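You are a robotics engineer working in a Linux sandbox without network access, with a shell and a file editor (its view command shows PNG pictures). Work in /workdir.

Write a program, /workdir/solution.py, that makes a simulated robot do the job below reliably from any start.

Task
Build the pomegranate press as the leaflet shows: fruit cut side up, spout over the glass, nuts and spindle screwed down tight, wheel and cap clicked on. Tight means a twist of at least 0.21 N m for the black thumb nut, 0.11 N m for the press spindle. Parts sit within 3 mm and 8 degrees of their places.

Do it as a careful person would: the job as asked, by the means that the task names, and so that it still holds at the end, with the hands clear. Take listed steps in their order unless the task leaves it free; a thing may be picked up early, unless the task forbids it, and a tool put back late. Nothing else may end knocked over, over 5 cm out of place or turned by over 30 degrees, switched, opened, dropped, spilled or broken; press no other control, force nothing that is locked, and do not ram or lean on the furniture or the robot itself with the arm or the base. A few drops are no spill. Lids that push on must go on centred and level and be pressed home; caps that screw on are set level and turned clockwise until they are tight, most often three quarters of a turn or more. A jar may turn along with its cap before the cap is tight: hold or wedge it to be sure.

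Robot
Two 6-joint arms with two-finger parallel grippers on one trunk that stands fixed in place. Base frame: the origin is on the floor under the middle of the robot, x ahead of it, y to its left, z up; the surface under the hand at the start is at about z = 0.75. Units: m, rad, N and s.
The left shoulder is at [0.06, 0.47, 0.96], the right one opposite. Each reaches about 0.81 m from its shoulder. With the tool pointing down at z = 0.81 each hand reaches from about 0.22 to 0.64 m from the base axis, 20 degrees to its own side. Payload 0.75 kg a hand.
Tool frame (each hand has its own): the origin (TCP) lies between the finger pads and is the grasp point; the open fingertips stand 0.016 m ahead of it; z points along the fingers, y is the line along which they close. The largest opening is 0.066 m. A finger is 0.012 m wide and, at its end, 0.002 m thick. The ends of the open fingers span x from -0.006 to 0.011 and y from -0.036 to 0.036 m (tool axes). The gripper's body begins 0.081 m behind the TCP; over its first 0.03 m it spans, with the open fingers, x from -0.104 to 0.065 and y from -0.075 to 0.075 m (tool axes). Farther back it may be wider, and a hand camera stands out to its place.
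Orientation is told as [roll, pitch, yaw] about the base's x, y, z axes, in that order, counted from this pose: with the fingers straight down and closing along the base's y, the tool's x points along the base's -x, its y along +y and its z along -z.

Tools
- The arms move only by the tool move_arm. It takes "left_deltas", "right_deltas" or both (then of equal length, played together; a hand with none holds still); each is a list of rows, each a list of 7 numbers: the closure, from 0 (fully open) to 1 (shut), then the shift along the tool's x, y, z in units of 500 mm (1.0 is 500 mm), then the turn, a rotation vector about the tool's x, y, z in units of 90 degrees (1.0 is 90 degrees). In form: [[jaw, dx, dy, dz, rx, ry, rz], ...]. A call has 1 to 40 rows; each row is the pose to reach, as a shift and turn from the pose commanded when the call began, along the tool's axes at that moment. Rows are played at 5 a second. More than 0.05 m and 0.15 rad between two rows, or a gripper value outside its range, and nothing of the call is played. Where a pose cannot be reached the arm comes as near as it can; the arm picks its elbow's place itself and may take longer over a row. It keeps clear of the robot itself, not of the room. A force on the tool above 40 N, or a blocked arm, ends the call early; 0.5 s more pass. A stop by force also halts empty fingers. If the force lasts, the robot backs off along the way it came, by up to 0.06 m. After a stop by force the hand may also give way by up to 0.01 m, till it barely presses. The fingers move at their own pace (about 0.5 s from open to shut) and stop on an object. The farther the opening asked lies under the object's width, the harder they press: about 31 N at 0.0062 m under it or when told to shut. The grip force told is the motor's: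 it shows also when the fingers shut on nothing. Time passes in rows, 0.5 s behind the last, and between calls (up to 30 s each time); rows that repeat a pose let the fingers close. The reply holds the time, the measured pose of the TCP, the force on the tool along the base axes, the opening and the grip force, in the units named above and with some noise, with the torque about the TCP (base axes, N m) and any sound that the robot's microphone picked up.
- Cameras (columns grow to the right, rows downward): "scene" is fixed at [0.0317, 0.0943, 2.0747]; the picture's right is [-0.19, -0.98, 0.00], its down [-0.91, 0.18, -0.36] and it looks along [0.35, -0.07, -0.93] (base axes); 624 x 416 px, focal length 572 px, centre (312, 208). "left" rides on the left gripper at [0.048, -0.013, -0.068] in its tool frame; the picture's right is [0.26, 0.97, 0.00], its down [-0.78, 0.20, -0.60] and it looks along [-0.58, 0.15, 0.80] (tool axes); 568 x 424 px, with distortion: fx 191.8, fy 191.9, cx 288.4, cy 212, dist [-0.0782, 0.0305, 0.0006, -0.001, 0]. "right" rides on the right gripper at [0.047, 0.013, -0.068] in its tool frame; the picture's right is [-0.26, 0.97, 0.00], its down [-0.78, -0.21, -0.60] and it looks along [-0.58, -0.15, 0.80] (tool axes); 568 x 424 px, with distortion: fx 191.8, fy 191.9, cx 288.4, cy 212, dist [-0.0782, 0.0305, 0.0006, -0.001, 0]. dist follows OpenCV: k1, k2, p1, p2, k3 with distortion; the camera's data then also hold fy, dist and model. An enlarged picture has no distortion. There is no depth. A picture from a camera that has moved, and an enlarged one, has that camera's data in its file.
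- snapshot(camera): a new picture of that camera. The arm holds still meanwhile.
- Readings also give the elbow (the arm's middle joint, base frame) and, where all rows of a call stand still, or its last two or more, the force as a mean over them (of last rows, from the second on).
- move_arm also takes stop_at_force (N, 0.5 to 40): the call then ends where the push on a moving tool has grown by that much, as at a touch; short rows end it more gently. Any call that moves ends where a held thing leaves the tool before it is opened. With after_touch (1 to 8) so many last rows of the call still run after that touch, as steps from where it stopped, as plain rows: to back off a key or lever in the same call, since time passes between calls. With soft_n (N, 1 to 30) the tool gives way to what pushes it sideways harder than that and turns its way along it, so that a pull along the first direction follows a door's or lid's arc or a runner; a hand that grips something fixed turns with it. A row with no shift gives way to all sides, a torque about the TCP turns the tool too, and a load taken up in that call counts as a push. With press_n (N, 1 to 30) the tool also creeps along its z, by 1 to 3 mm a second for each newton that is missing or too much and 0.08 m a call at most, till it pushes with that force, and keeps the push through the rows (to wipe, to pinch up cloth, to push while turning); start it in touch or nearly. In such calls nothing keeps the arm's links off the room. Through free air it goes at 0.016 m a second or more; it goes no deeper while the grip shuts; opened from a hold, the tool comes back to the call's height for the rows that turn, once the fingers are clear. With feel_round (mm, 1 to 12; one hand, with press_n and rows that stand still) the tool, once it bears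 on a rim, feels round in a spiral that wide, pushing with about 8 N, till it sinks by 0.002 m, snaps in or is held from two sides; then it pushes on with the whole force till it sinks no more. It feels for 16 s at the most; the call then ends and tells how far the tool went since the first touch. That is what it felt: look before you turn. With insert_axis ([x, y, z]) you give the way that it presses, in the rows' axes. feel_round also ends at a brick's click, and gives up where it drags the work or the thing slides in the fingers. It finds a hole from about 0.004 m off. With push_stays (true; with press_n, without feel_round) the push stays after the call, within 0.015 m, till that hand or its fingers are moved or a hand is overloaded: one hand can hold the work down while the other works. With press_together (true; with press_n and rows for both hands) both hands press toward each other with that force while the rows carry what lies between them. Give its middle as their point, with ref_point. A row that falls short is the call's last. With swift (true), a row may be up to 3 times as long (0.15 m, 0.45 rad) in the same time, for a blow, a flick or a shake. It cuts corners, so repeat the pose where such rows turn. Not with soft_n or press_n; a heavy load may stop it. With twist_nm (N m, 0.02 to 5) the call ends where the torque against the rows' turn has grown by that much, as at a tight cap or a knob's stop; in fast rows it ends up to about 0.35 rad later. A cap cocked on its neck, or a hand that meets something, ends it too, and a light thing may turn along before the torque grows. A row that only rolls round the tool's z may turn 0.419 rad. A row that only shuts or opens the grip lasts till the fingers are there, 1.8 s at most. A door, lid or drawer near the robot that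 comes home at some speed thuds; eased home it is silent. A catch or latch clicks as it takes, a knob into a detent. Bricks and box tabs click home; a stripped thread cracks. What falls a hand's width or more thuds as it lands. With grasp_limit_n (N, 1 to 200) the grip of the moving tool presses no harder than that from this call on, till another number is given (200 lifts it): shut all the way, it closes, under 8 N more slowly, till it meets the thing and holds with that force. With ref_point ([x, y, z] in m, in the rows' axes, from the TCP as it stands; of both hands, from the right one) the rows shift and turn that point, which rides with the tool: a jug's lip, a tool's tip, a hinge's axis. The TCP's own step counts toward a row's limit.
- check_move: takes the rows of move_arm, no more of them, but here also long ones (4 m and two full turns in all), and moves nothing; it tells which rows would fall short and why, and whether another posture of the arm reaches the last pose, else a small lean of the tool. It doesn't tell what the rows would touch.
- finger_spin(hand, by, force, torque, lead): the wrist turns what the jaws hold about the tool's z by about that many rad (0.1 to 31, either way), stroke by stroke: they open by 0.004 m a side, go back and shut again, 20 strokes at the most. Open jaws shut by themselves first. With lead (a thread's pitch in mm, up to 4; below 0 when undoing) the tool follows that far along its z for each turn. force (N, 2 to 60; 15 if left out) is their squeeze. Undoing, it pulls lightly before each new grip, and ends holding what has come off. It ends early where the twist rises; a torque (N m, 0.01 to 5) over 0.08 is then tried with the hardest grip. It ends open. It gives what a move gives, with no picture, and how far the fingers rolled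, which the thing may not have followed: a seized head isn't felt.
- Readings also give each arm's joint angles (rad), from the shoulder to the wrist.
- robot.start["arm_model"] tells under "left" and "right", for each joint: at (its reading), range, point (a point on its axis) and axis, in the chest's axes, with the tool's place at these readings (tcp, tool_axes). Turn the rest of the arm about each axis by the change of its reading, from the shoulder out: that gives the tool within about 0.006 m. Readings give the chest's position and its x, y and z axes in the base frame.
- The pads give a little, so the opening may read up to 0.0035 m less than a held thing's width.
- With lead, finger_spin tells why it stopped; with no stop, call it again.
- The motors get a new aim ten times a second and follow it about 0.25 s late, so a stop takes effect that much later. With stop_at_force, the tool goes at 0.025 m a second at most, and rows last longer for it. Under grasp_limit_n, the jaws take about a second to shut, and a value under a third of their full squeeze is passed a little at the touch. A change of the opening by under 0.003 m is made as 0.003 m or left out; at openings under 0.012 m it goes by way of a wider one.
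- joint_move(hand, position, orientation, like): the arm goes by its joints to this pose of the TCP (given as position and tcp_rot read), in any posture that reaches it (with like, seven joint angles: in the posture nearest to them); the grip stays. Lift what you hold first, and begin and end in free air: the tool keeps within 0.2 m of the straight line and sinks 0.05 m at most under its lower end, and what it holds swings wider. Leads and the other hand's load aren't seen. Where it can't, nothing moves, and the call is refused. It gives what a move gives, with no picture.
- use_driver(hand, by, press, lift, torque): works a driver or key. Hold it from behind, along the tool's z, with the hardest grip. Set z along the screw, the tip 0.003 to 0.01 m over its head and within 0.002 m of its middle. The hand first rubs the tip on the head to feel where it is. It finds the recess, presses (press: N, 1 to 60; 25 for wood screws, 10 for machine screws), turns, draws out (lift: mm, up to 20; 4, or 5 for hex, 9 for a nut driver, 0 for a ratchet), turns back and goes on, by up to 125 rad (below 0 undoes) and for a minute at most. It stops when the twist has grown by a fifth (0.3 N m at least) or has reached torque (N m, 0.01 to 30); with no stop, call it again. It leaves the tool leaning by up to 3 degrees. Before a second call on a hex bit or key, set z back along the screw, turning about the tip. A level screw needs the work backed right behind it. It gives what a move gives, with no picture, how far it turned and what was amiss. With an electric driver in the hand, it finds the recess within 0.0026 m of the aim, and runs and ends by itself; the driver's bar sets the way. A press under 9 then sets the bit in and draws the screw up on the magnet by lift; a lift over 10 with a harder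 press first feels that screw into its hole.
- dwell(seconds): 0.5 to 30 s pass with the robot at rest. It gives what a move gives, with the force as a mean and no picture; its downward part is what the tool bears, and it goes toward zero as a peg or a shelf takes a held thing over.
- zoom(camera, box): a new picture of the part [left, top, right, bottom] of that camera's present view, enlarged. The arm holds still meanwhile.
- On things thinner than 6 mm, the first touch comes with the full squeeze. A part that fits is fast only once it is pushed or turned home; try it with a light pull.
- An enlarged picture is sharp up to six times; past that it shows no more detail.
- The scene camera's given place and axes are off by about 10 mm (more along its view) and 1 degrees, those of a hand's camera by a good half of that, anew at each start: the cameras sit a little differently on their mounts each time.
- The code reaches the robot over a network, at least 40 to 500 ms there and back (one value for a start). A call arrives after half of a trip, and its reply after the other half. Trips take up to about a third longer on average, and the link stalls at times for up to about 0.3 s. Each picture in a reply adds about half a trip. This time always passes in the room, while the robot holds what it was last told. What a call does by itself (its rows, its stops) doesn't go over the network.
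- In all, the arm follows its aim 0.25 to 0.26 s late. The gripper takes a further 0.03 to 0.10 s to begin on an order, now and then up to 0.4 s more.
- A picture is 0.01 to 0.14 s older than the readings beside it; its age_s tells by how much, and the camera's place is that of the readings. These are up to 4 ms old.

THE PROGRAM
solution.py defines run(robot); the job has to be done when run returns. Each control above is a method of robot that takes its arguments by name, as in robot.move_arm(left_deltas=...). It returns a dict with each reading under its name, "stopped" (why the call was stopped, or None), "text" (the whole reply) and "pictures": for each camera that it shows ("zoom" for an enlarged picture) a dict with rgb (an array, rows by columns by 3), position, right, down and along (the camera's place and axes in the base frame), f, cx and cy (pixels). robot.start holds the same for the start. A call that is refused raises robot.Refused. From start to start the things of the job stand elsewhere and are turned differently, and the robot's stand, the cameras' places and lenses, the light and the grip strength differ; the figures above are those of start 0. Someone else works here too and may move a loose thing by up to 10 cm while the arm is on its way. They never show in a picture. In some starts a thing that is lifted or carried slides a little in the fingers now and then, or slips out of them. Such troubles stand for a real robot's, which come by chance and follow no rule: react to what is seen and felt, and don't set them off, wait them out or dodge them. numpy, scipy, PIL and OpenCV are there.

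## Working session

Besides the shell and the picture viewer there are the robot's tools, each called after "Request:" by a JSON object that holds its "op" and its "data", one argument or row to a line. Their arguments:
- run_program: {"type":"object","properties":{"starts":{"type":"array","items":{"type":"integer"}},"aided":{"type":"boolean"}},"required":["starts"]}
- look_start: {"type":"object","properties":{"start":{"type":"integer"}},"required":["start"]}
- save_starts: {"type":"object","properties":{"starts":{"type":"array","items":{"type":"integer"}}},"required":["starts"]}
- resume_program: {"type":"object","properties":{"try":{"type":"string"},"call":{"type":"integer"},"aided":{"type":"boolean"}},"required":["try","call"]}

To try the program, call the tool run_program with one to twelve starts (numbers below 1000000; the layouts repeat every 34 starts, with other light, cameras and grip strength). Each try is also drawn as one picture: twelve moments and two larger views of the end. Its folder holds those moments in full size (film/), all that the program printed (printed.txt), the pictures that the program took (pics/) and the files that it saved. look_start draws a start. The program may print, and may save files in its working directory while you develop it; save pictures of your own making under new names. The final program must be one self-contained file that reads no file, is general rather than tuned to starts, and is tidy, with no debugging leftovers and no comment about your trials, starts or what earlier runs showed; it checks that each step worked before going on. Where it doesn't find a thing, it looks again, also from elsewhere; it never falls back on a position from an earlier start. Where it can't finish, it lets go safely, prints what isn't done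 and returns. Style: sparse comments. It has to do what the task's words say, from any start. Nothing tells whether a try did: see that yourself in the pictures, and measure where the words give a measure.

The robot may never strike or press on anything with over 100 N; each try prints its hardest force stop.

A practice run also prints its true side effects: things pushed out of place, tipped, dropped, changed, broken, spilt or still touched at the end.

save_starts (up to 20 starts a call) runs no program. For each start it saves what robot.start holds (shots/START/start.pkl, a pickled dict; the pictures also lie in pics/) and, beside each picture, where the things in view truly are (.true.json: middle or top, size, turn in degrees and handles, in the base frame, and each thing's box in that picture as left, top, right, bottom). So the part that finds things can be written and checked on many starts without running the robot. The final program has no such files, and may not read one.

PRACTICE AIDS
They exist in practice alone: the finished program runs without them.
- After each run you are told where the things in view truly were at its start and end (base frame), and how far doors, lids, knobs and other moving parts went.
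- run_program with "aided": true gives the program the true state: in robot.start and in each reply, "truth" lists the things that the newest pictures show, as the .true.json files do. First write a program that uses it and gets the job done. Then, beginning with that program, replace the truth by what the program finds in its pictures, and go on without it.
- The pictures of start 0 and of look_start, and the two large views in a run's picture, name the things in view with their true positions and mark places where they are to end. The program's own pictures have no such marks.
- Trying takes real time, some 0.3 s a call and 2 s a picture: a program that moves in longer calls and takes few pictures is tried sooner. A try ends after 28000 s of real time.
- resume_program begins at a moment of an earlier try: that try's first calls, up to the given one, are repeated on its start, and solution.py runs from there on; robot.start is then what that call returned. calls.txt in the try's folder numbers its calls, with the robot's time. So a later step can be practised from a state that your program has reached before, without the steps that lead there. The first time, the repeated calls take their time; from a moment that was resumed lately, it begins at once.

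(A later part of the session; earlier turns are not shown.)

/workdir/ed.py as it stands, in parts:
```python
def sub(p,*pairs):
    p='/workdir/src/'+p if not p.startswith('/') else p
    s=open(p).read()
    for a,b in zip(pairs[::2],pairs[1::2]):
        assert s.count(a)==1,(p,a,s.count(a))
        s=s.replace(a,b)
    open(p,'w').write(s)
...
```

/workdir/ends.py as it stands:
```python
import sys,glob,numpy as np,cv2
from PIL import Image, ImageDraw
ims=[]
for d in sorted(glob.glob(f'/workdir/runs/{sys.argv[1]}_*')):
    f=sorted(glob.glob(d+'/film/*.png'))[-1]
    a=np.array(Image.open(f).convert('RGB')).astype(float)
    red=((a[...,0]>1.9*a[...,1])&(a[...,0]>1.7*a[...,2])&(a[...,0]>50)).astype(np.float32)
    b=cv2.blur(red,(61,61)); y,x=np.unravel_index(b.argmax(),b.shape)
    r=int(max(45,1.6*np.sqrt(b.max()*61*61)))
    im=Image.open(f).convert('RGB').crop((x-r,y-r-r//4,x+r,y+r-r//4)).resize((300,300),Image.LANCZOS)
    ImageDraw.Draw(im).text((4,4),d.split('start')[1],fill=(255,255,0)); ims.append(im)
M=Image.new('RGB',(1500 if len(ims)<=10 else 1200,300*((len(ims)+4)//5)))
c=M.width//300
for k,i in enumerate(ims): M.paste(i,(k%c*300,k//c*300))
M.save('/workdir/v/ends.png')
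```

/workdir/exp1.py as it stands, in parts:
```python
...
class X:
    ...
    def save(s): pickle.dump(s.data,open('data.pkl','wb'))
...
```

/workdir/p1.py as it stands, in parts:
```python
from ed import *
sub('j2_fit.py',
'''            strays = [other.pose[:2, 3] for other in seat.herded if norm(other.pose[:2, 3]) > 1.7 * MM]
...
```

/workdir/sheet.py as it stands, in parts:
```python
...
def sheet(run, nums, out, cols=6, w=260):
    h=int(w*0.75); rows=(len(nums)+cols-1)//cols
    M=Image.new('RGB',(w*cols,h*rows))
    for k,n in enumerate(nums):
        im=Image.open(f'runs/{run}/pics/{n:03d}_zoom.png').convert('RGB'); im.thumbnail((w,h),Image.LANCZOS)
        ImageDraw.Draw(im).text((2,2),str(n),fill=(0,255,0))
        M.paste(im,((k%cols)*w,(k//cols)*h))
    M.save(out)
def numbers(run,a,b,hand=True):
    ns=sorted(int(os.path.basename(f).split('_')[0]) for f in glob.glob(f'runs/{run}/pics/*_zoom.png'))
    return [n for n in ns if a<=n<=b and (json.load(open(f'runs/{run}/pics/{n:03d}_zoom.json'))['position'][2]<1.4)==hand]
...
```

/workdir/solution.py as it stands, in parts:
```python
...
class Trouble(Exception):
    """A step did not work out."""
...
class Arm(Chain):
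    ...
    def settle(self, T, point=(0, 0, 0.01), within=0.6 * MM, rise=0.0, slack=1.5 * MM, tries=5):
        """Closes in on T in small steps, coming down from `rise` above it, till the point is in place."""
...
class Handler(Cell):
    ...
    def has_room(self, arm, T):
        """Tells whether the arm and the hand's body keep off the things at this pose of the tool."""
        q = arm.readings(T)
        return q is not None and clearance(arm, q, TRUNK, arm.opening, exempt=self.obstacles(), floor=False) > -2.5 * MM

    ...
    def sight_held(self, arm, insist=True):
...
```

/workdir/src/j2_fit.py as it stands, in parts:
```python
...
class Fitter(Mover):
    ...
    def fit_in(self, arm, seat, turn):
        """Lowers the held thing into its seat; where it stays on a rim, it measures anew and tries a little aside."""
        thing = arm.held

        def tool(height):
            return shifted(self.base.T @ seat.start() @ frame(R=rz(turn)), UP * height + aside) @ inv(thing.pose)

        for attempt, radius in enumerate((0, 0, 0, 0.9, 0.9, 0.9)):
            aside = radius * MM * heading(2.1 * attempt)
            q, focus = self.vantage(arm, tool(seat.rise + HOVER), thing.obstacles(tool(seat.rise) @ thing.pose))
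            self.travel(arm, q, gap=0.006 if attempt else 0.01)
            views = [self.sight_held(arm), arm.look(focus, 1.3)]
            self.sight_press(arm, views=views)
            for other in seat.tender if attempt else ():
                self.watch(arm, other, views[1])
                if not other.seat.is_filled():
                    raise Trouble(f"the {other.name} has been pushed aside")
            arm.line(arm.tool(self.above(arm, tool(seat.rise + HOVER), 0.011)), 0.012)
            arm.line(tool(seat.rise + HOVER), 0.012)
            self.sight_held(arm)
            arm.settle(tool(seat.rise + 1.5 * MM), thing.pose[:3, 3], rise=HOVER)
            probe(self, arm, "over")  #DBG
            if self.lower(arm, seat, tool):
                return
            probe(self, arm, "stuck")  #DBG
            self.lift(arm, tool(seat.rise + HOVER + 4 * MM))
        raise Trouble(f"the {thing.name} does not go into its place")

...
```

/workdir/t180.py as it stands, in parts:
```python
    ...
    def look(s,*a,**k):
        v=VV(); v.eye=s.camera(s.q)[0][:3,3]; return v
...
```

```bash
cd /workdir; export OMP_NUM_THREADS=1 OPENBLAS_NUM_THREADS=1; python - <<'E'
from ed import sub
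sub('j2_fit.py','''        for attempt, radius in enumerate((0, 0, 0, 0.9, 0.9, 0.9)):
''','''        def measure():
            view = self.sight_held(arm)
            if not all(self.has_room(arm, tool(height)) for height in (0, seat.rise)):
                raise Trouble(f"the {thing.name} has turned too far in the fingers to be put in")
            return view

        for attempt, radius in enumerate((0, 0, 0, 0.9, 0.9, 0.9)):
''','views = [self.sight_held(arm), arm.look(focus, 1.3)]','views = [measure(), arm.look(focus, 1.3)]','''            self.sight_held(arm)
            arm.settle(tool(seat.rise + 1.5''','''            measure()
            arm.settle(tool(seat.rise + 1.5''')
E
python t180.py b | tail -4; python build.py final; diff final_064.py solution.py; python -m pyflakes solution.py 2>/dev/null; awk 'length>132' solution.py | wc -l; cp solution.py final_066.py; rm -rf src_066; cp -r src src_066; for n in 170 171 172 173 174 175 176 177; do rm -rf runs/064_start$n/pics; done; df -h . | tail -1
```

```text
['plan cap [(3.4, True)]', 'pick cap left az 180 tilt -32 1']
True False False
['plan cap [(3.2, True)]', 'pick cap left az 180 tilt -12 1']
put at [528.  84. 750.]
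2973 lines
448c448
<         self.lost_at = self.middle
---
>         self.lost_at, self.dropped = self.middle, self.dropped or self.parent is not None
975d974
<             thing.dropped = True
979a979
>                 self.lag = np.zeros(6)
2542a2543,2548
>         def measure():
>             view = self.sight_held(arm)
>             if not all(self.has_room(arm, tool(height)) for height in (0, seat.rise)):
>                 raise Trouble(f"the {thing.name} has turned too far in the fingers to be put in")
>             return view
> 
2547c2553
<             views = [self.sight_held(arm), arm.look(focus, 1.3)]
---
>             views = [measure(), arm.look(focus, 1.3)]
2555c2561
<             self.sight_held(arm)
---
>             measure()
2900c2906
<         seat.part = thing
---
>         seat.part, thing.pose = thing, seat.pose() if clicked else thing.pose
2908a2915
>         thing.pose = seat.pose()
6
/dev/vda        252G  8.6G   73G  11% /
```

Request:
{"op": "run_program", "data": {
  "starts": [180,181,182,183,184,185,186,187,188,189,190,191]
}}

```text
start 180: the program ran to its end; ended at 1921 s after 1170 calls; force stops 0; side effects: none; picture: runs/066_start180/film.png
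truly, at the start (base frame, m): red press base middle [0.511, -0.009, 0.846], turned -97.0 degrees; small juice glass middle [0.347, 0.37, 0.771], turned -102.0 degrees; small steel strainer middle [0.484, 0.267, 0.761], turned -33.0 degrees; steel juice pan middle [0.519, 0.165, 0.76], turned -91.0 degrees; white drain disc middle [0.348, 0.16, 0.754], turned -122.0 degrees; pomegranate half middle [0.308, 0.284, 0.763], turned -92.0 degrees; perforated press basket middle [0.637, 0.349, 0.775], turned 64.0 degrees; black press plate middle [0.447, 0.363, 0.765], turned -46.0 degrees; red crossbar middle [0.41, -0.244, 0.763], turned -82.0 degrees; press column middle [0.536, -0.169, 0.83], turned -84.0 degrees; brass washer middle [0.485, -0.189, 0.77], turned -84.0 degrees; press column middle [0.542, -0.223, 0.83], turned -84.0 degrees; brass washer middle [0.491, -0.249, 0.77], turned -84.0 degrees; black thumb nut middle [0.314, -0.193, 0.758], turned -105.0 degrees; black thumb nut middle [0.614, -0.165, 0.758], turned 177.0 degrees; press spindle middle [0.514, -0.35, 0.765], turned -8.0 degrees
truly, at the end (base frame, m): red press base middle [0.345, -0.04, 0.846], turned -94.0 degrees; small juice glass middle [0.29, -0.035, 0.787], turned -107.0 degrees; small steel strainer middle [0.289, -0.035, 0.806], turned -37.0 degrees; steel juice pan middle [0.356, -0.04, 0.832], turned -94.0 degrees; white drain disc middle [0.373, -0.042, 0.83], turned -127.0 degrees; pomegranate half middle [0.372, -0.043, 0.848], turned -37.0 degrees; perforated press basket middle [0.373, -0.041, 0.851], turned 59.0 degrees; black press plate middle [0.373, -0.042, 0.877], turned -50.0 degrees; red crossbar middle [0.374, -0.042, 0.919], turned -94.0 degrees; press column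 middle [0.367, -0.114, 0.836], turned -85.0 degrees; brass washer middle [0.367, -0.114, 0.922], turned -70.0 degrees; press column middle [0.379, 0.03, 0.836], turned -130.0 degrees; brass washer middle [0.379, 0.03, 0.922], turned -115.0 degrees; black thumb nut middle [0.378, 0.03, 0.932], turned -151.0 degrees; black thumb nut middle [0.368, -0.114, 0.932], turned 160.0 degrees; black hand wheel middle [0.374, -0.042, 0.959], turned 60.0 degrees
The press is built.

start 181: the program ran to its end; ended at 2523 s after 1425 calls; force stops 0; side effects: none; picture: runs/066_start181/film.png
truly, at the start (base frame, m): red press base middle [0.514, -0.007, 0.846], turned -87.0 degrees; small juice glass middle [0.432, 0.23, 0.771], turned -12.0 degrees; small steel strainer middle [0.357, 0.12, 0.761], turned 138.0 degrees; steel juice pan middle [0.594, 0.222, 0.76], turned -52.0 degrees; white drain disc middle [0.346, 0.368, 0.754], turned 115.0 degrees; pomegranate half middle [0.308, 0.27, 0.763], turned -84.0 degrees; perforated press basket middle [0.607, 0.361, 0.775], turned 27.0 degrees; black press plate middle [0.433, 0.349, 0.765], turned -10.0 degrees; red crossbar middle [0.402, -0.25, 0.763], turned -92.0 degrees; press column middle [0.541, -0.164, 0.83], turned -85.0 degrees; brass washer middle [0.49, -0.184, 0.77], turned -85.0 degrees; press column middle [0.546, -0.219, 0.83], turned -85.0 degrees; brass washer middle [0.495, -0.244, 0.77], turned -85.0 degrees; black thumb nut middle [0.624, -0.151, 0.758], turned -161.0 degrees; black thumb nut middle [0.309, -0.21, 0.758], turned 7.0 degrees; press spindle middle [0.385, 0.025, 0.762], turned -75.0 degrees
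truly, at the end (base frame, m): red press base middle [0.347, -0.033, 0.846], turned -87.0 degrees; small juice glass middle [0.292, -0.035, 0.787], turned -25.0 degrees; small steel strainer middle [0.292, -0.035, 0.806], turned 111.0 degrees; steel juice pan middle [0.359, -0.032, 0.832], turned -87.0 degrees; white drain disc middle [0.376, -0.031, 0.83], turned 117.0 degrees; pomegranate half middle [0.375, -0.032, 0.848], turned -19.0 degrees; perforated press basket middle [0.374, -0.032, 0.851], turned 0.0 degrees; black press plate middle [0.375, -0.032, 0.877], turned 9.0 degrees; red crossbar middle [0.376, -0.031, 0.919], turned -88.0 degrees; press column middle [0.379, -0.104, 0.836], turned -88.0 degrees; brass washer middle [0.38, -0.104, 0.922], turned -88.0 degrees; press column middle [0.373, 0.04, 0.836], turned -127.0 degrees; black thumb nut middle [0.379, -0.104, 0.932], turned -170.0 degrees; black thumb nut middle [0.373, 0.04, 0.932], turned -46.0 degrees; press spindle middle [0.376, -0.031, 0.926], turned 170.0 degrees; black hand wheel middle [0.376, -0.031, 0.959], turned -129.0 degrees
Setback with the disc: the disc is not where it was
The press is built.

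start 182: the program ran to its end; ended at 2384 s after 1314 calls; force stops 0; side effects: none; picture: runs/066_start182/film.png
truly, at the start (base frame, m): red press base middle [0.523, 0.142, 0.846], turned -88.0 degrees; small juice glass middle [0.297, 0.441, 0.771], turned 28.0 degrees; small steel strainer middle [0.348, 0.209, 0.761], turned -71.0 degrees; steel juice pan middle [0.527, 0.338, 0.76], turned -63.0 degrees; white drain disc middle [0.382, 0.298, 0.754], turned -105.0 degrees; pomegranate half middle [0.43, 0.522, 0.763], turned 81.0 degrees; perforated press basket middle [0.526, 0.471, 0.775], turned 161.0 degrees; black press plate middle [0.4, 0.435, 0.765], turned 178.0 degrees; red crossbar middle [0.366, -0.074, 0.763], turned -91.0 degrees; press column middle [0.491, -0.005, 0.83], turned -91.0 degrees; brass washer middle [0.437, -0.019, 0.77], turned -91.0 degrees; press column middle [0.49, -0.06, 0.83], turned -91.0 degrees; brass washer middle [0.436, -0.079, 0.77], turned -91.0 degrees; black thumb nut middle [0.323, 0.09, 0.758], turned -10.0 degrees; black thumb nut middle [0.581, -0.133, 0.758], turned 125.0 degrees; press spindle middle [0.439, -0.125, 0.771], turned 43.0 degrees
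truly, at the end (base frame, m): red press base middle [0.302, 0.127, 0.846], turned -92.0 degrees; small juice glass middle [0.247, 0.129, 0.787], turned -4.0 degrees; small steel strainer middle [0.248, 0.129, 0.806], turned -73.0 degrees; steel juice pan middle [0.313, 0.126, 0.832], turned -93.0 degrees; white drain disc middle [0.329, 0.126, 0.83], turned -107.0 degrees; pomegranate half middle [0.329, 0.126, 0.848], turned 79.0 degrees; perforated press basket middle [0.33, 0.126, 0.851], turned 160.0 degrees; black press plate middle [0.33, 0.126, 0.877], turned 176.0 degrees; red crossbar middle [0.33, 0.126, 0.919], turned -92.0 degrees; press column middle [0.333, 0.198, 0.836], turned -113.0 degrees; brass washer middle [0.334, 0.198, 0.922], turned -111.0 degrees; press column middle [0.328, 0.054, 0.836], turned -68.0 degrees; brass washer middle [0.328, 0.055, 0.922], turned -93.0 degrees; black thumb nut middle [0.333, 0.198, 0.932], turned -56.0 degrees; black thumb nut middle [0.328, 0.054, 0.932], turned 126.0 degrees; press spindle middle [0.33, 0.126, 0.926], turned -133.0 degrees
The press is built.

start 183: the program ran to its end; ended at 2109 s after 1187 calls; force stops 0; side effects: none; picture: runs/066_start183/film.png
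truly, at the start (base frame, m): red press base middle [0.452, 0.081, 0.846], turned -90.0 degrees; small juice glass middle [0.473, 0.275, 0.771], turned -135.0 degrees; small steel strainer middle [0.287, 0.13, 0.761], turned -162.0 degrees; steel juice pan middle [0.63, 0.401, 0.76], turned 76.0 degrees; white drain disc middle [0.322, 0.261, 0.754], turned 133.0 degrees; pomegranate half middle [0.336, 0.354, 0.763], turned 160.0 degrees; perforated press basket middle [0.404, 0.466, 0.775], turned -2.0 degrees; black press plate middle [0.478, 0.369, 0.765], turned -122.0 degrees; red crossbar middle [0.394, -0.134, 0.763], turned -95.0 degrees; press column middle [0.524, -0.066, 0.83], turned -92.0 degrees; brass washer middle [0.471, -0.079, 0.77], turned -92.0 degrees; press column middle [0.523, -0.121, 0.83], turned -92.0 degrees; brass washer middle [0.469, -0.139, 0.77], turned -92.0 degrees; black thumb nut middle [0.28, 0.063, 0.758], turned -102.0 degrees; black thumb nut middle [0.284, -0.042, 0.758], turned 58.0 degrees; press spindle middle [0.608, 0.014, 0.762], turned 64.0 degrees
truly, at the end (base frame, m): red press base middle [0.306, 0.083, 0.846], turned -91.0 degrees; small juice glass middle [0.251, 0.084, 0.787], turned -146.0 degrees; small steel strainer middle [0.251, 0.084, 0.806], turned -162.0 degrees; steel juice pan middle [0.318, 0.082, 0.832], turned -92.0 degrees; white drain disc middle [0.336, 0.082, 0.83], turned 132.0 degrees; pomegranate half middle [0.335, 0.081, 0.848], turned 162.0 degrees; perforated press basket middle [0.335, 0.081, 0.851], turned -4.0 degrees; black press plate middle [0.335, 0.082, 0.877], turned -123.0 degrees; red crossbar middle [0.335, 0.083, 0.919], turned -91.0 degrees; press column middle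 [0.337, 0.154, 0.836], turned -37.0 degrees; brass washer middle [0.337, 0.154, 0.922], turned -120.0 degrees; press column middle [0.333, 0.01, 0.836], turned -84.0 degrees; brass washer middle [0.332, 0.011, 0.922], turned -91.0 degrees; black thumb nut middle [0.336, 0.154, 0.932], turned -103.0 degrees; black thumb nut middle [0.333, 0.01, 0.932], turned 44.0 degrees; black hand wheel middle [0.335, 0.083, 0.959], turned -128.0 degrees
Setback with the spindle: the fingers did not close on the spindle
The press is built.

start 184: the program ran to its end; ended at 2117 s after 1327 calls; force stops 0; side effects: none; picture: runs/066_start184/film.png
truly, at the start (base frame, m): red press base middle [0.536, -0.003, 0.846], turned -95.0 degrees; small juice glass middle [0.381, 0.086, 0.771], turned -56.0 degrees; small steel strainer middle [0.342, -0.023, 0.761], turned 73.0 degrees; steel juice pan middle [0.543, 0.205, 0.76], turned -82.0 degrees; white drain disc middle [0.313, 0.176, 0.754], turned 91.0 degrees; pomegranate half middle [0.328, 0.357, 0.763], turned -114.0 degrees; perforated press basket middle [0.601, 0.342, 0.775], turned -169.0 degrees; black press plate middle [0.502, 0.357, 0.765], turned 13.0 degrees; red crossbar middle [0.418, -0.233, 0.763], turned -90.0 degrees; press column middle [0.536, -0.181, 0.83], turned -92.0 degrees; brass washer middle [0.483, -0.194, 0.77], turned -92.0 degrees; press column middle [0.534, -0.236, 0.83], turned -92.0 degrees; brass washer middle [0.481, -0.254, 0.77], turned -92.0 degrees; black thumb nut middle [0.358, -0.193, 0.758], turned 116.0 degrees; black thumb nut middle [0.299, -0.203, 0.758], turned 178.0 degrees; press spindle middle [0.65, -0.168, 0.762], turned 142.0 degrees
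truly, at the end (base frame, m): red press base middle [0.349, 0.046, 0.846], turned -90.0 degrees; small juice glass middle [0.295, 0.046, 0.787], turned -56.0 degrees; small steel strainer middle [0.294, 0.047, 0.806], turned 73.0 degrees; steel juice pan middle [0.359, 0.046, 0.832], turned -90.0 degrees; white drain disc middle [0.377, 0.046, 0.83], turned 45.0 degrees; pomegranate half middle [0.377, 0.046, 0.848], turned -115.0 degrees; perforated press basket middle [0.378, 0.045, 0.851], turned -169.0 degrees; black press plate middle [0.378, 0.045, 0.877], turned 12.0 degrees; red crossbar middle [0.377, 0.046, 0.919], turned 90.0 degrees; press column middle [0.377, -0.027, 0.836], turned -54.0 degrees; brass washer middle [0.378, -0.025, 0.922], turned -90.0 degrees; press column middle [0.377, 0.118, 0.836], turned -135.0 degrees; black thumb nut middle [0.377, 0.118, 0.932], turned 13.0 degrees; black thumb nut middle [0.377, -0.026, 0.932], turned 125.0 degrees; press spindle middle [0.377, 0.046, 0.926], turned -163.0 degrees; black hand wheel middle [0.377, 0.046, 0.959], turned -141.0 degrees
The press is built.

start 185: the program ran to its end; ended at 2263 s after 1467 calls; force stops 0; side effects: none; picture: runs/066_start185/film.png
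truly, at the start (base frame, m): red press base middle [0.502, 0.2, 0.846], turned -90.0 degrees; small juice glass middle [0.66, 0.317, 0.771], turned -62.0 degrees; small steel strainer middle [0.649, 0.202, 0.761], turned -77.0 degrees; steel juice pan middle [0.509, 0.408, 0.76], turned 77.0 degrees; white drain disc middle [0.335, 0.138, 0.754], turned -59.0 degrees; pomegranate half middle [0.398, 0.54, 0.763], turned 126.0 degrees; perforated press basket middle [0.645, 0.404, 0.775], turned -165.0 degrees; black press plate middle [0.325, 0.401, 0.765], turned 2.0 degrees; red crossbar middle [0.41, -0.035, 0.763], turned -90.0 degrees; press column middle [0.525, 0.042, 0.83], turned -84.0 degrees; brass washer middle [0.474, 0.022, 0.77], turned -84.0 degrees; press column middle [0.531, -0.013, 0.83], turned -84.0 degrees; brass washer middle [0.48, -0.038, 0.77], turned -84.0 degrees; black thumb nut middle [0.298, 0.064, 0.758], turned -4.0 degrees; black thumb nut middle [0.642, 0.072, 0.758], turned 85.0 degrees; press spindle middle [0.573, -0.042, 0.762], turned 105.0 degrees
truly, at the end (base frame, m): red press base middle [0.347, 0.189, 0.846], turned -87.0 degrees; small juice glass middle [0.293, 0.186, 0.787], turned -59.0 degrees; small steel strainer middle [0.293, 0.186, 0.806], turned -117.0 degrees; steel juice pan middle [0.36, 0.19, 0.832], turned -87.0 degrees; white drain disc middle [0.377, 0.191, 0.83], turned -57.0 degrees; pomegranate half middle [0.377, 0.192, 0.848], turned 127.0 degrees; perforated press basket middle [0.377, 0.191, 0.851], turned -164.0 degrees; black press plate middle [0.376, 0.191, 0.877], turned 5.0 degrees; red crossbar middle [0.376, 0.19, 0.919], turned -87.0 degrees; press column middle [0.372, 0.263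, 0.836], turned -109.0 degrees; brass washer middle [0.372, 0.262, 0.922], turned -86.0 degrees; press column middle [0.38, 0.12, 0.836], turned -79.0 degrees; brass washer middle [0.38, 0.119, 0.922], turned -76.0 degrees; black thumb nut middle [0.372, 0.263, 0.932], turned -15.0 degrees; black thumb nut middle [0.38, 0.119, 0.932], turned 127.0 degrees; black hand wheel middle [0.376, 0.19, 0.959], turned 61.0 degrees
Setback with the strainer: the strainer has left the fingers
Setback with the strainer: the strainer is not where it was
Setback with the column: the column has left the fingers
Setback with the washer: the washer has left the fingers
The press is built.

start 186: the program ran to its end; ended at 2021 s after 1224 calls; force stops 0; side effects: none; picture: runs/066_start186/film.png
truly, at the start (base frame, m): red press base middle [0.476, 0.003, 0.846], turned -90.0 degrees; small juice glass middle [0.493, 0.383, 0.771], turned -78.0 degrees; small steel strainer middle [0.628, -0.03, 0.761], turned 84.0 degrees; steel juice pan middle [0.599, 0.176, 0.76], turned -106.0 degrees; white drain disc middle [0.348, 0.354, 0.754], turned 176.0 degrees; pomegranate half middle [0.36, 0.194, 0.763], turned -172.0 degrees; perforated press basket middle [0.621, 0.307, 0.775], turned -138.0 degrees; black press plate middle [0.324, 0.071, 0.765], turned 18.0 degrees; red crossbar middle [0.376, -0.201, 0.763], turned -82.0 degrees; press column middle [0.545, -0.16, 0.83], turned -90.0 degrees; brass washer middle [0.492, -0.175, 0.77], turned -90.0 degrees; press column middle [0.545, -0.215, 0.83], turned -90.0 degrees; brass washer middle [0.492, -0.235, 0.77], turned -90.0 degrees; black thumb nut middle [0.31, -0.097, 0.758], turned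 -178.0 degrees; black thumb nut middle [0.648, -0.282, 0.758], turned -92.0 degrees; press spindle middle [0.507, -0.348, 0.764], turned -123.0 degrees
truly, at the end (base frame, m): red press base middle [0.348, 0.047, 0.846], turned -88.0 degrees; small juice glass middle [0.293, 0.045, 0.787], turned -76.0 degrees; small steel strainer middle [0.293, 0.045, 0.806], turned 85.0 degrees; steel juice pan middle [0.359, 0.046, 0.832], turned -88.0 degrees; white drain disc middle [0.376, 0.046, 0.83], turned 178.0 degrees; pomegranate half middle [0.375, 0.046, 0.848], turned -140.0 degrees; perforated press basket middle [0.376, 0.046, 0.851], turned -136.0 degrees; black press plate middle [0.376, 0.047, 0.877], turned 18.0 degrees; red crossbar middle [0.376, 0.048, 0.919], turned -89.0 degrees; press column middle [0.378, -0.025, 0.836], turned -83.0 degrees; press column middle [0.374, 0.119, 0.836], turned -132.0 degrees; brass washer middle [0.374, 0.119, 0.922], turned -112.0 degrees; black thumb nut middle [0.378, -0.024, 0.932], turned 167.0 degrees; black thumb nut middle [0.374, 0.12, 0.932], turned -89.0 degrees; press spindle middle [0.376, 0.048, 0.926], turned -169.0 degrees; black hand wheel middle [0.376, 0.048, 0.959], turned 40.0 degrees
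Setback with the washer: the washer does not sit right
Setback with the nut: the nut is not where it was
The press is built.

start 187: the program ran to its end; ended at 2099 s after 1166 calls; force stops 0; side effects: none; picture: runs/066_start187/film.png
truly, at the start (base frame, m): red press base middle [0.528, -0.023, 0.846], turned 90.0 degrees; small juice glass middle [0.344, 0.19, 0.771], turned 27.0 degrees; small steel strainer middle [0.302, -0.055, 0.761], turned 179.0 degrees; steel juice pan middle [0.617, 0.201, 0.76], turned 90.0 degrees; white drain disc middle [0.455, 0.209, 0.754], turned 53.0 degrees; pomegranate half middle [0.351, 0.278, 0.763], turned 129.0 degrees; perforated press basket middle [0.692, 0.355, 0.775], turned 108.0 degrees; black press plate middle [0.462, 0.353, 0.765], turned 178.0 degrees; red crossbar middle [0.427, -0.24, 0.763], turned -90.0 degrees; press column middle [0.562, -0.175, 0.83], turned -79.0 degrees; brass washer middle [0.513, -0.2, 0.77], turned -79.0 degrees; press column middle [0.573, -0.229, 0.83], turned -79.0 degrees; brass washer middle [0.525, -0.259, 0.77], turned -79.0 degrees; black thumb nut middle [0.331, -0.36, 0.758], turned 28.0 degrees; black thumb nut middle [0.325, -0.164, 0.758], turned -109.0 degrees; press spindle middle [0.634, -0.252, 0.761], turned 6.0 degrees
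truly, at the end (base frame, m): red press base middle [0.368, 0.034, 0.846], turned 87.0 degrees; small juice glass middle [0.424, 0.03, 0.787], turned -20.0 degrees; small steel strainer middle [0.423, 0.031, 0.806], turned -154.0 degrees; steel juice pan middle [0.358, 0.034, 0.832], turned 87.0 degrees; white drain disc middle [0.341, 0.035, 0.83], turned 50.0 degrees; pomegranate half middle [0.34, 0.035, 0.848], turned 127.0 degrees; perforated press basket middle [0.341, 0.035, 0.851], turned 120.0 degrees; black press plate middle [0.341, 0.035, 0.877], turned 175.0 degrees; red crossbar middle [0.341, 0.036, 0.919], turned 87.0 degrees; press column middle [0.344, 0.107, 0.836], turned -118.0 degrees; press column middle [0.336, -0.036, 0.836], turned -71.0 degrees; black thumb nut middle [0.344, 0.107, 0.932], turned -6.0 degrees; black thumb nut middle [0.336, -0.037, 0.932], turned -121.0 degrees; black hand wheel middle [0.341, 0.036, 0.959], turned 14.0 degrees; red centre cap middle [0.341, 0.036, 0.97], turned -10.0 degrees
Setback with the spindle: the spindle is not screwed down tight
The press is built.

start 188: the program ran to its end; ended at 2294 s after 1337 calls; force stops 0; side effects: none; picture: runs/066_start188/film.png
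truly, at the start (base frame, m): red press base middle [0.502, 0.0, 0.846], turned -90.0 degrees; small juice glass middle [0.325, 0.093, 0.771], turned -108.0 degrees; small steel strainer middle [0.324, -0.015, 0.761], turned 43.0 degrees; steel juice pan middle [0.571, 0.173, 0.76], turned 80.0 degrees; white drain disc middle [0.332, 0.285, 0.754], turned -9.0 degrees; pomegranate half middle [0.581, 0.302, 0.763], turned -86.0 degrees; perforated press basket middle [0.71, 0.298, 0.775], turned 175.0 degrees; black press plate middle [0.638, -0.055, 0.765], turned -15.0 degrees; red crossbar middle [0.426, -0.211, 0.763], turned -89.0 degrees; press column middle [0.557, -0.161, 0.83], turned -92.0 degrees; brass washer middle [0.503, -0.174, 0.77], turned -92.0 degrees; press column middle [0.555, -0.216, 0.83], turned -92.0 degrees; brass washer middle [0.501, -0.234, 0.77], turned -92.0 degrees; black thumb nut middle [0.303, -0.112, 0.758], turned 86.0 degrees; black thumb nut middle [0.631, -0.151, 0.758], turned 147.0 degrees; press spindle middle [0.608, -0.266, 0.762], turned 51.0 degrees
truly, at the end (base frame, m): red press base middle [0.35, 0.029, 0.846], turned -90.0 degrees; small juice glass middle [0.295, 0.03, 0.787], turned -34.0 degrees; small steel strainer middle [0.295, 0.03, 0.806], turned 104.0 degrees; steel juice pan middle [0.362, 0.03, 0.832], turned -90.0 degrees; white drain disc middle [0.379, 0.029, 0.83], turned -9.0 degrees; pomegranate half middle [0.38, 0.029, 0.848], turned -86.0 degrees; perforated press basket middle [0.379, 0.029, 0.851], turned -168.0 degrees; black press plate middle [0.379, 0.029, 0.877], turned -30.0 degrees; red crossbar middle [0.379, 0.03, 0.919], turned 90.0 degrees; press column middle [0.379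, -0.042, 0.836], turned -67.0 degrees; brass washer middle [0.379, -0.042, 0.922], turned -90.0 degrees; press column middle [0.379, 0.102, 0.836], turned -113.0 degrees; brass washer middle [0.379, 0.102, 0.922], turned -114.0 degrees; black thumb nut middle [0.379, 0.101, 0.932], turned 30.0 degrees; black thumb nut middle [0.378, -0.043, 0.932], turned 134.0 degrees; black hand wheel middle [0.379, 0.03, 0.959], turned 12.0 degrees
The press is built.

start 189: the program ran to its end; ended at 2171 s after 1370 calls; force stops 0; side effects: none; picture: runs/066_start189/film.png
truly, at the start (base frame, m): red press base middle [0.5, -0.007, 0.846], turned -96.0 degrees; small juice glass middle [0.33, 0.056, 0.771], turned 84.0 degrees; small steel strainer middle [0.598, 0.178, 0.761], turned 16.0 degrees; steel juice pan middle [0.467, 0.175, 0.76], turned -88.0 degrees; white drain disc middle [0.33, 0.157, 0.754], turned -152.0 degrees; pomegranate half middle [0.332, 0.243, 0.763], turned 97.0 degrees; perforated press basket middle [0.632, 0.339, 0.775], turned 116.0 degrees; black press plate middle [0.48, 0.324, 0.765], turned -140.0 degrees; red crossbar middle [0.427, -0.22, 0.763], turned -88.0 degrees; press column middle [0.546, -0.165, 0.83], turned -76.0 degrees; brass washer middle [0.498, -0.192, 0.77], turned -76.0 degrees; press column middle [0.559, -0.218, 0.83], turned -76.0 degrees; brass washer middle [0.512, -0.25, 0.77], turned -76.0 degrees; black thumb nut middle [0.335, -0.006, 0.758], turned 104.0 degrees; black thumb nut middle [0.338, -0.064, 0.758], turned 97.0 degrees; press spindle middle [0.637, -0.001, 0.762], turned 80.0 degrees
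truly, at the end (base frame, m): red press base middle [0.341, 0.043, 0.846], turned -89.0 degrees; small juice glass middle [0.287, 0.041, 0.787], turned 85.0 degrees; small steel strainer middle [0.287, 0.042, 0.806], turned 16.0 degrees; steel juice pan middle [0.353, 0.044, 0.832], turned -89.0 degrees; white drain disc middle [0.37, 0.044, 0.83], turned -165.0 degrees; pomegranate half middle [0.37, 0.043, 0.848], turned 99.0 degrees; perforated press basket middle [0.37, 0.043, 0.851], turned 119.0 degrees; black press plate middle [0.37, 0.043, 0.877], turned -140.0 degrees; red crossbar middle [0.37, 0.044, 0.919], turned 91.0 degrees; press column middle [0.371, -0.028, 0.836], turned -37.0 degrees; press column middle [0.369, 0.116, 0.836], turned -113.0 degrees; brass washer middle [0.368, 0.116, 0.922], turned -89.0 degrees; black thumb nut middle [0.368, 0.116, 0.932], turned 47.0 degrees; black thumb nut middle [0.371, -0.028, 0.932], turned 70.0 degrees; press spindle middle [0.37, 0.044, 0.926], turned 150.0 degrees; black hand wheel middle [0.37, 0.044, 0.959], turned -167.0 degrees
The press is built.

start 190: the program ran to its end; ended at 2230 s after 1212 calls; force stops 0; side effects: none; picture: runs/066_start190/film.png
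truly, at the start (base frame, m): red press base middle [0.581, 0.104, 0.846], turned -4.0 degrees; small juice glass middle [0.308, 0.231, 0.771], turned 61.0 degrees; small steel strainer middle [0.338, -0.245, 0.761], turned 120.0 degrees; steel juice pan middle [0.621, 0.29, 0.76], turned -67.0 degrees; white drain disc middle [0.397, 0.232, 0.754], turned -134.0 degrees; pomegranate half middle [0.316, 0.369, 0.763], turned 108.0 degrees; perforated press basket middle [0.618, 0.424, 0.775], turned 29.0 degrees; black press plate middle [0.468, 0.441, 0.765], turned 116.0 degrees; red crossbar middle [0.411, -0.129, 0.763], turned -91.0 degrees; press column middle [0.581, -0.047, 0.83], turned -101.0 degrees; brass washer middle [0.526, -0.052, 0.77], turned -101.0 degrees; press column middle [0.57, -0.101, 0.83], turned -101.0 degrees; brass washer middle [0.515, -0.111, 0.77], turned -101.0 degrees; black thumb nut middle [0.298, 0.157, 0.758], turned 63.0 degrees; black thumb nut middle [0.318, -0.035, 0.758], turned 123.0 degrees; press spindle middle [0.321, -0.174, 0.762], turned 12.0 degrees
truly, at the end (base frame, m): red press base middle [0.348, 0.087, 0.846], turned 2.0 degrees; small juice glass middle [0.35, 0.033, 0.787], turned 68.0 degrees; small steel strainer middle [0.35, 0.032, 0.806], turned 90.0 degrees; steel juice pan middle [0.347, 0.098, 0.832], turned 2.0 degrees; white drain disc middle [0.347, 0.115, 0.83], turned -132.0 degrees; pomegranate half middle [0.347, 0.115, 0.848], turned 111.0 degrees; perforated press basket middle [0.347, 0.115, 0.851], turned 32.0 degrees; black press plate middle [0.347, 0.115, 0.877], turned 119.0 degrees; red crossbar middle [0.347, 0.116, 0.919], turned 2.0 degrees; brass washer middle [0.419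, 0.119, 0.922], turned -87.0 degrees; press column middle [0.275, 0.113, 0.836], turned -88.0 degrees; brass washer middle [0.275, 0.113, 0.922], turned -73.0 degrees; black thumb nut middle [0.275, 0.113, 0.932], turned 53.0 degrees; black thumb nut middle [0.418, 0.119, 0.932], turned 114.0 degrees; press spindle middle [0.347, 0.116, 0.926], turned -74.0 degrees; black hand wheel middle [0.347, 0.116, 0.959], turned 10.0 degrees
The press is built.

start 191: the program ran to its end; ended at 2250 s after 1577 calls; force stops 0; side effects: none; picture: runs/066_start191/film.png
truly, at the start (base frame, m): red press base middle [0.558, 0.041, 0.846], turned -97.0 degrees; small juice glass middle [0.365, 0.38, 0.771], turned -28.0 degrees; small steel strainer middle [0.328, 0.176, 0.761], turned 106.0 degrees; steel juice pan middle [0.594, 0.235, 0.76], turned 94.0 degrees; white drain disc middle [0.599, 0.35, 0.754], turned -167.0 degrees; pomegranate half middle [0.414, 0.204, 0.763], turned -106.0 degrees; perforated press basket middle [0.69, 0.379, 0.775], turned 168.0 degrees; black press plate middle [0.318, 0.281, 0.765], turned -125.0 degrees; red crossbar middle [0.421, -0.198, 0.763], turned -95.0 degrees; press column middle [0.568, -0.132, 0.83], turned -87.0 degrees; brass washer middle [0.516, -0.15, 0.77], turned -87.0 degrees; press column middle [0.571, -0.187, 0.83], turned -87.0 degrees; brass washer middle [0.519, -0.21, 0.77], turned -87.0 degrees; black thumb nut middle [0.331, -0.164, 0.758], turned 177.0 degrees; black thumb nut middle [0.414, 0.069, 0.758], turned 15.0 degrees; press spindle middle [0.579, -0.237, 0.771], turned 119.0 degrees
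truly, at the end (base frame, m): red press base middle [0.346, 0.039, 0.846], turned -93.0 degrees; small juice glass middle [0.292, 0.042, 0.787], turned -30.0 degrees; small steel strainer middle [0.292, 0.042, 0.806], turned 58.0 degrees; steel juice pan middle [0.358, 0.039, 0.832], turned -93.0 degrees; white drain disc middle [0.376, 0.037, 0.83], turned -169.0 degrees; pomegranate half middle [0.376, 0.037, 0.848], turned -93.0 degrees; perforated press basket middle [0.374, 0.038, 0.851], turned 166.0 degrees; black press plate middle [0.375, 0.038, 0.877], turned -127.0 degrees; red crossbar middle [0.375, 0.037, 0.919], turned 87.0 degrees; press column middle [0.371, -0.034, 0.836], turned -55.0 degrees; brass washer middle [0.372, -0.033, 0.922], turned -69.0 degrees; press column middle [0.378, 0.11, 0.836], turned -116.0 degrees; brass washer middle [0.378, 0.11, 0.922], turned -93.0 degrees; black thumb nut middle [0.371, -0.034, 0.932], turned 163.0 degrees; black thumb nut middle [0.378, 0.11, 0.932], turned -1.0 degrees; press spindle middle [0.375, 0.037, 0.926], turned -90.0 degrees
Setback with the wheel: the wheel cannot be taken where it seems to be
The press is built.
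```

```bash
cd /workdir; python ends.py 066; python - <<'E'
import glob,sheet
from PIL import Image, ImageDraw
M=Image.new('RGB',(6*300,4*225))
for k,n in enumerate(range(180,192)):
    run=f'066_start{n}'; ns=sheet.numbers(run,0,99999)[-2:]
    for j,p in enumerate(ns):
        im=Image.open(f'runs/{run}/pics/{p:03d}_zoom.png').convert('RGB'); im.thumbnail((300,225)); ImageDraw.Draw(im).text((2,2),f'{n}:{p}',fill=(0,255,0))
        M.paste(im,((k%6)*300,(2*(k//6)+j)*225))
M.save('v/sheet.png')
E
cmp solution.py runs/066_start191/solution.py && echo same; grep -n "DBG\|log(\|open(\|pickle\|truth\|print(" solution.py; head -20 solution.py; grep -n "#" solution.py | grep -v "# -----"
```

```text
same
497:        r, g, b = np.moveaxis(np.log(cv2.GaussianBlur(self.smooth, (0, 0), blur) + 4), 2, 0)
1381:        r, g, b = np.moveaxis(np.log(self.rgb + 4), 2, 0)
2945:                print(f"Setback with the {seat.name}: {trouble}")
2960:                print(f"While standing back: {trouble}")
2971:        print("Not done:", ", ".join(seat.name for seat in undone))
2973:        print("The press is built.")
"""Builds the pomegranate press with two arms, guided by the scene camera and the hand cameras."""
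import functools
import itertools
import math

import cv2
import numpy as np
from scipy.ndimage import maximum_filter
from scipy.spatial import ConvexHull
from scipy.spatial.transform import Rotation

MM = 0.001
DEG = math.pi / 180
TABLE = 0.75
UP = np.array([0.0, 0.0, 1.0])
HANDS = ("left", "right")


class Trouble(Exception):
    """A step did not work out."""
1010:            # With the elbow nearly straight, its friction reads as a large force on the tool.
1499:# Rims (radius, height) of each round thing; then its colour and the ring (radii, height) that has this colour.
```

View /workdir/v/sheet.png

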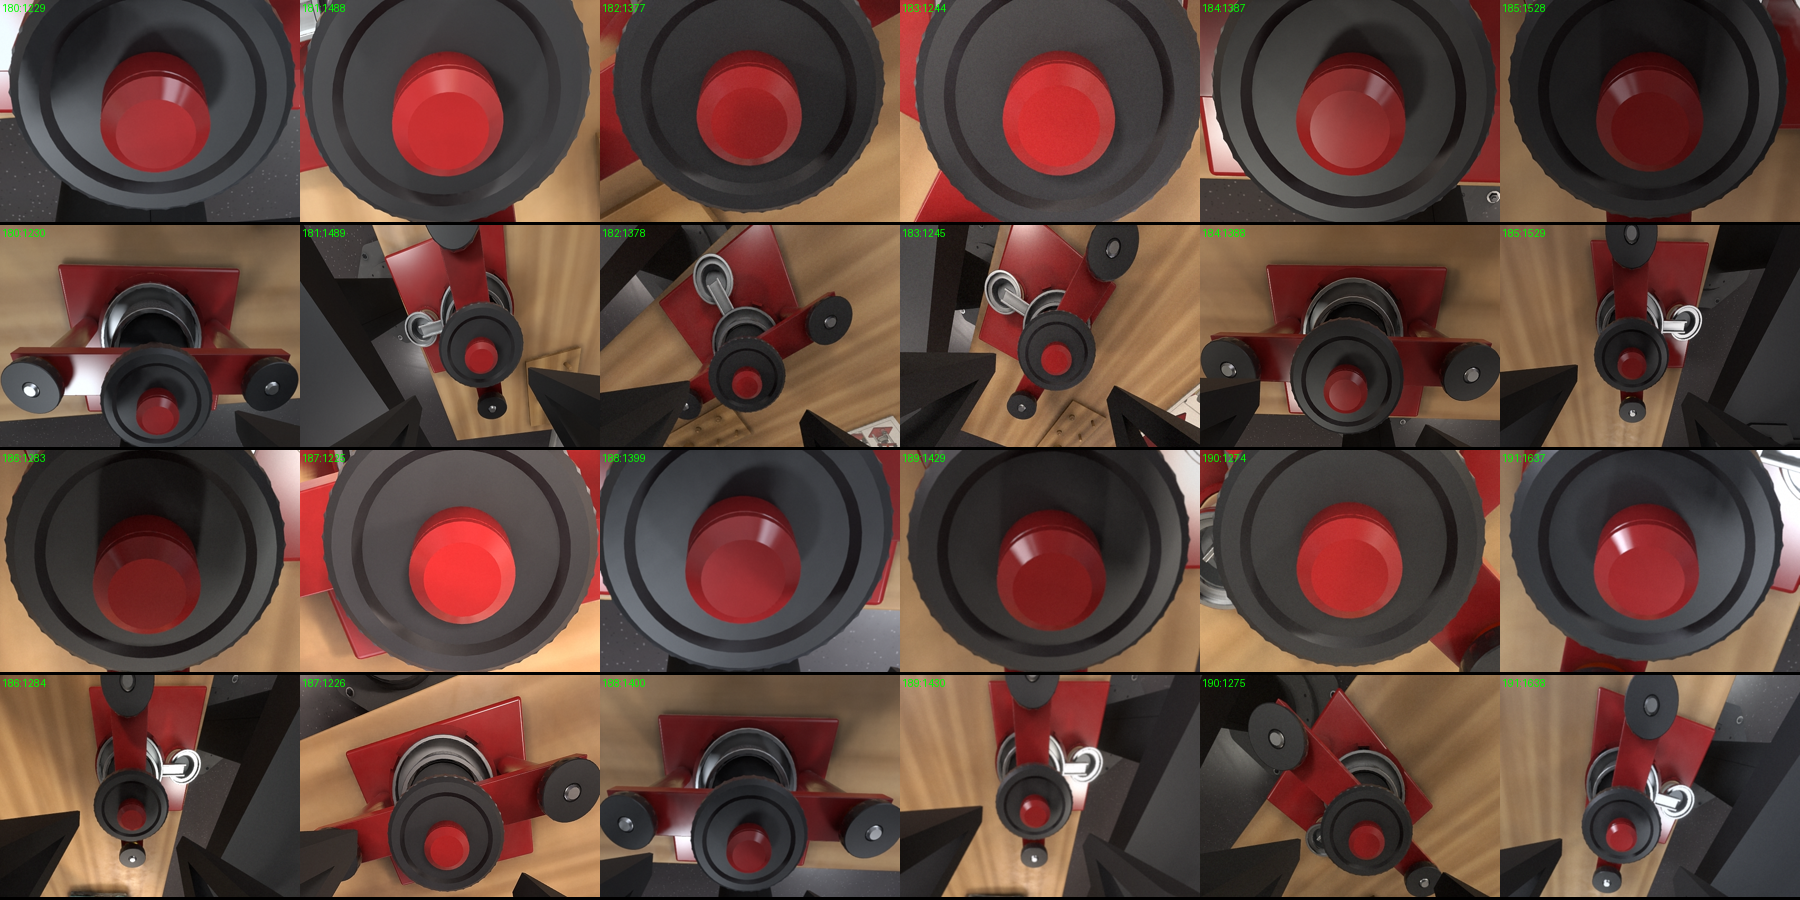

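View /workdir/v/ends.png

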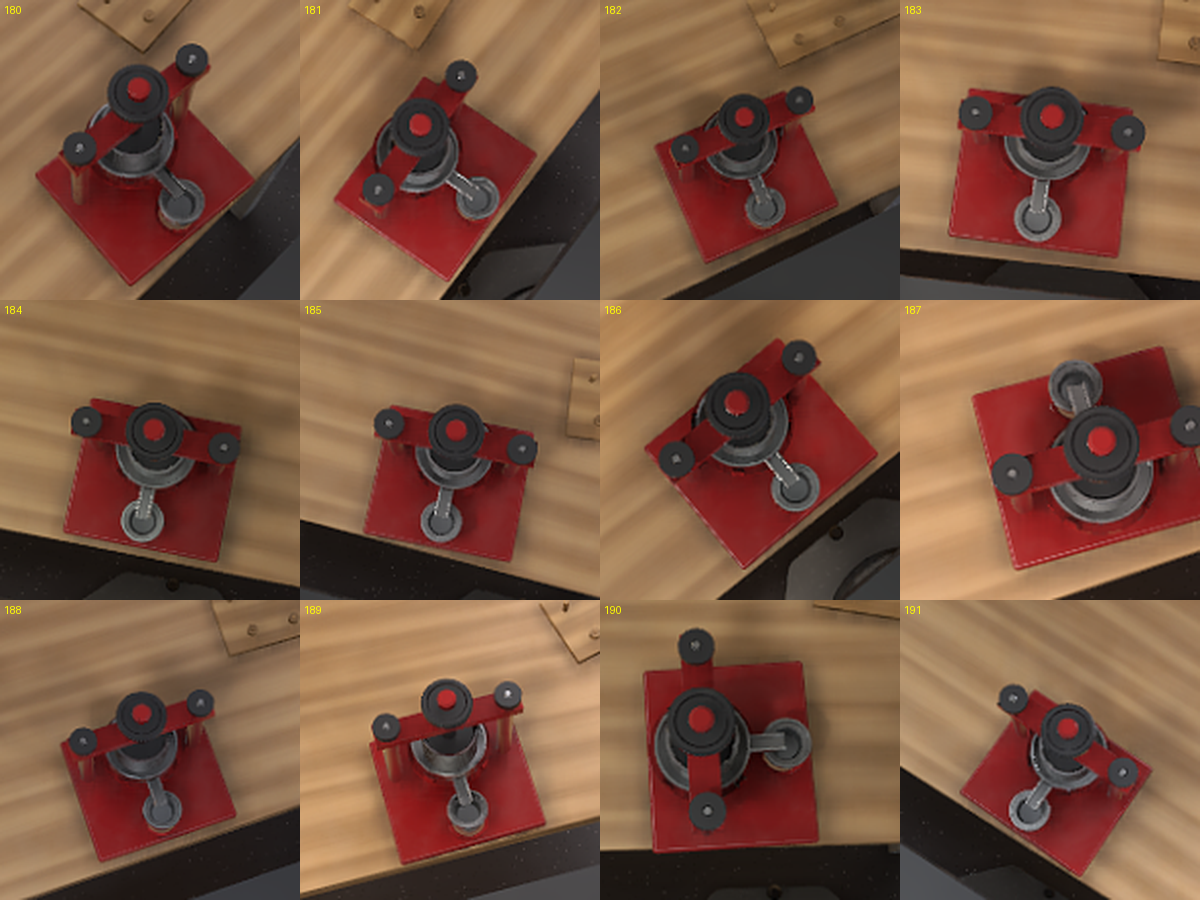

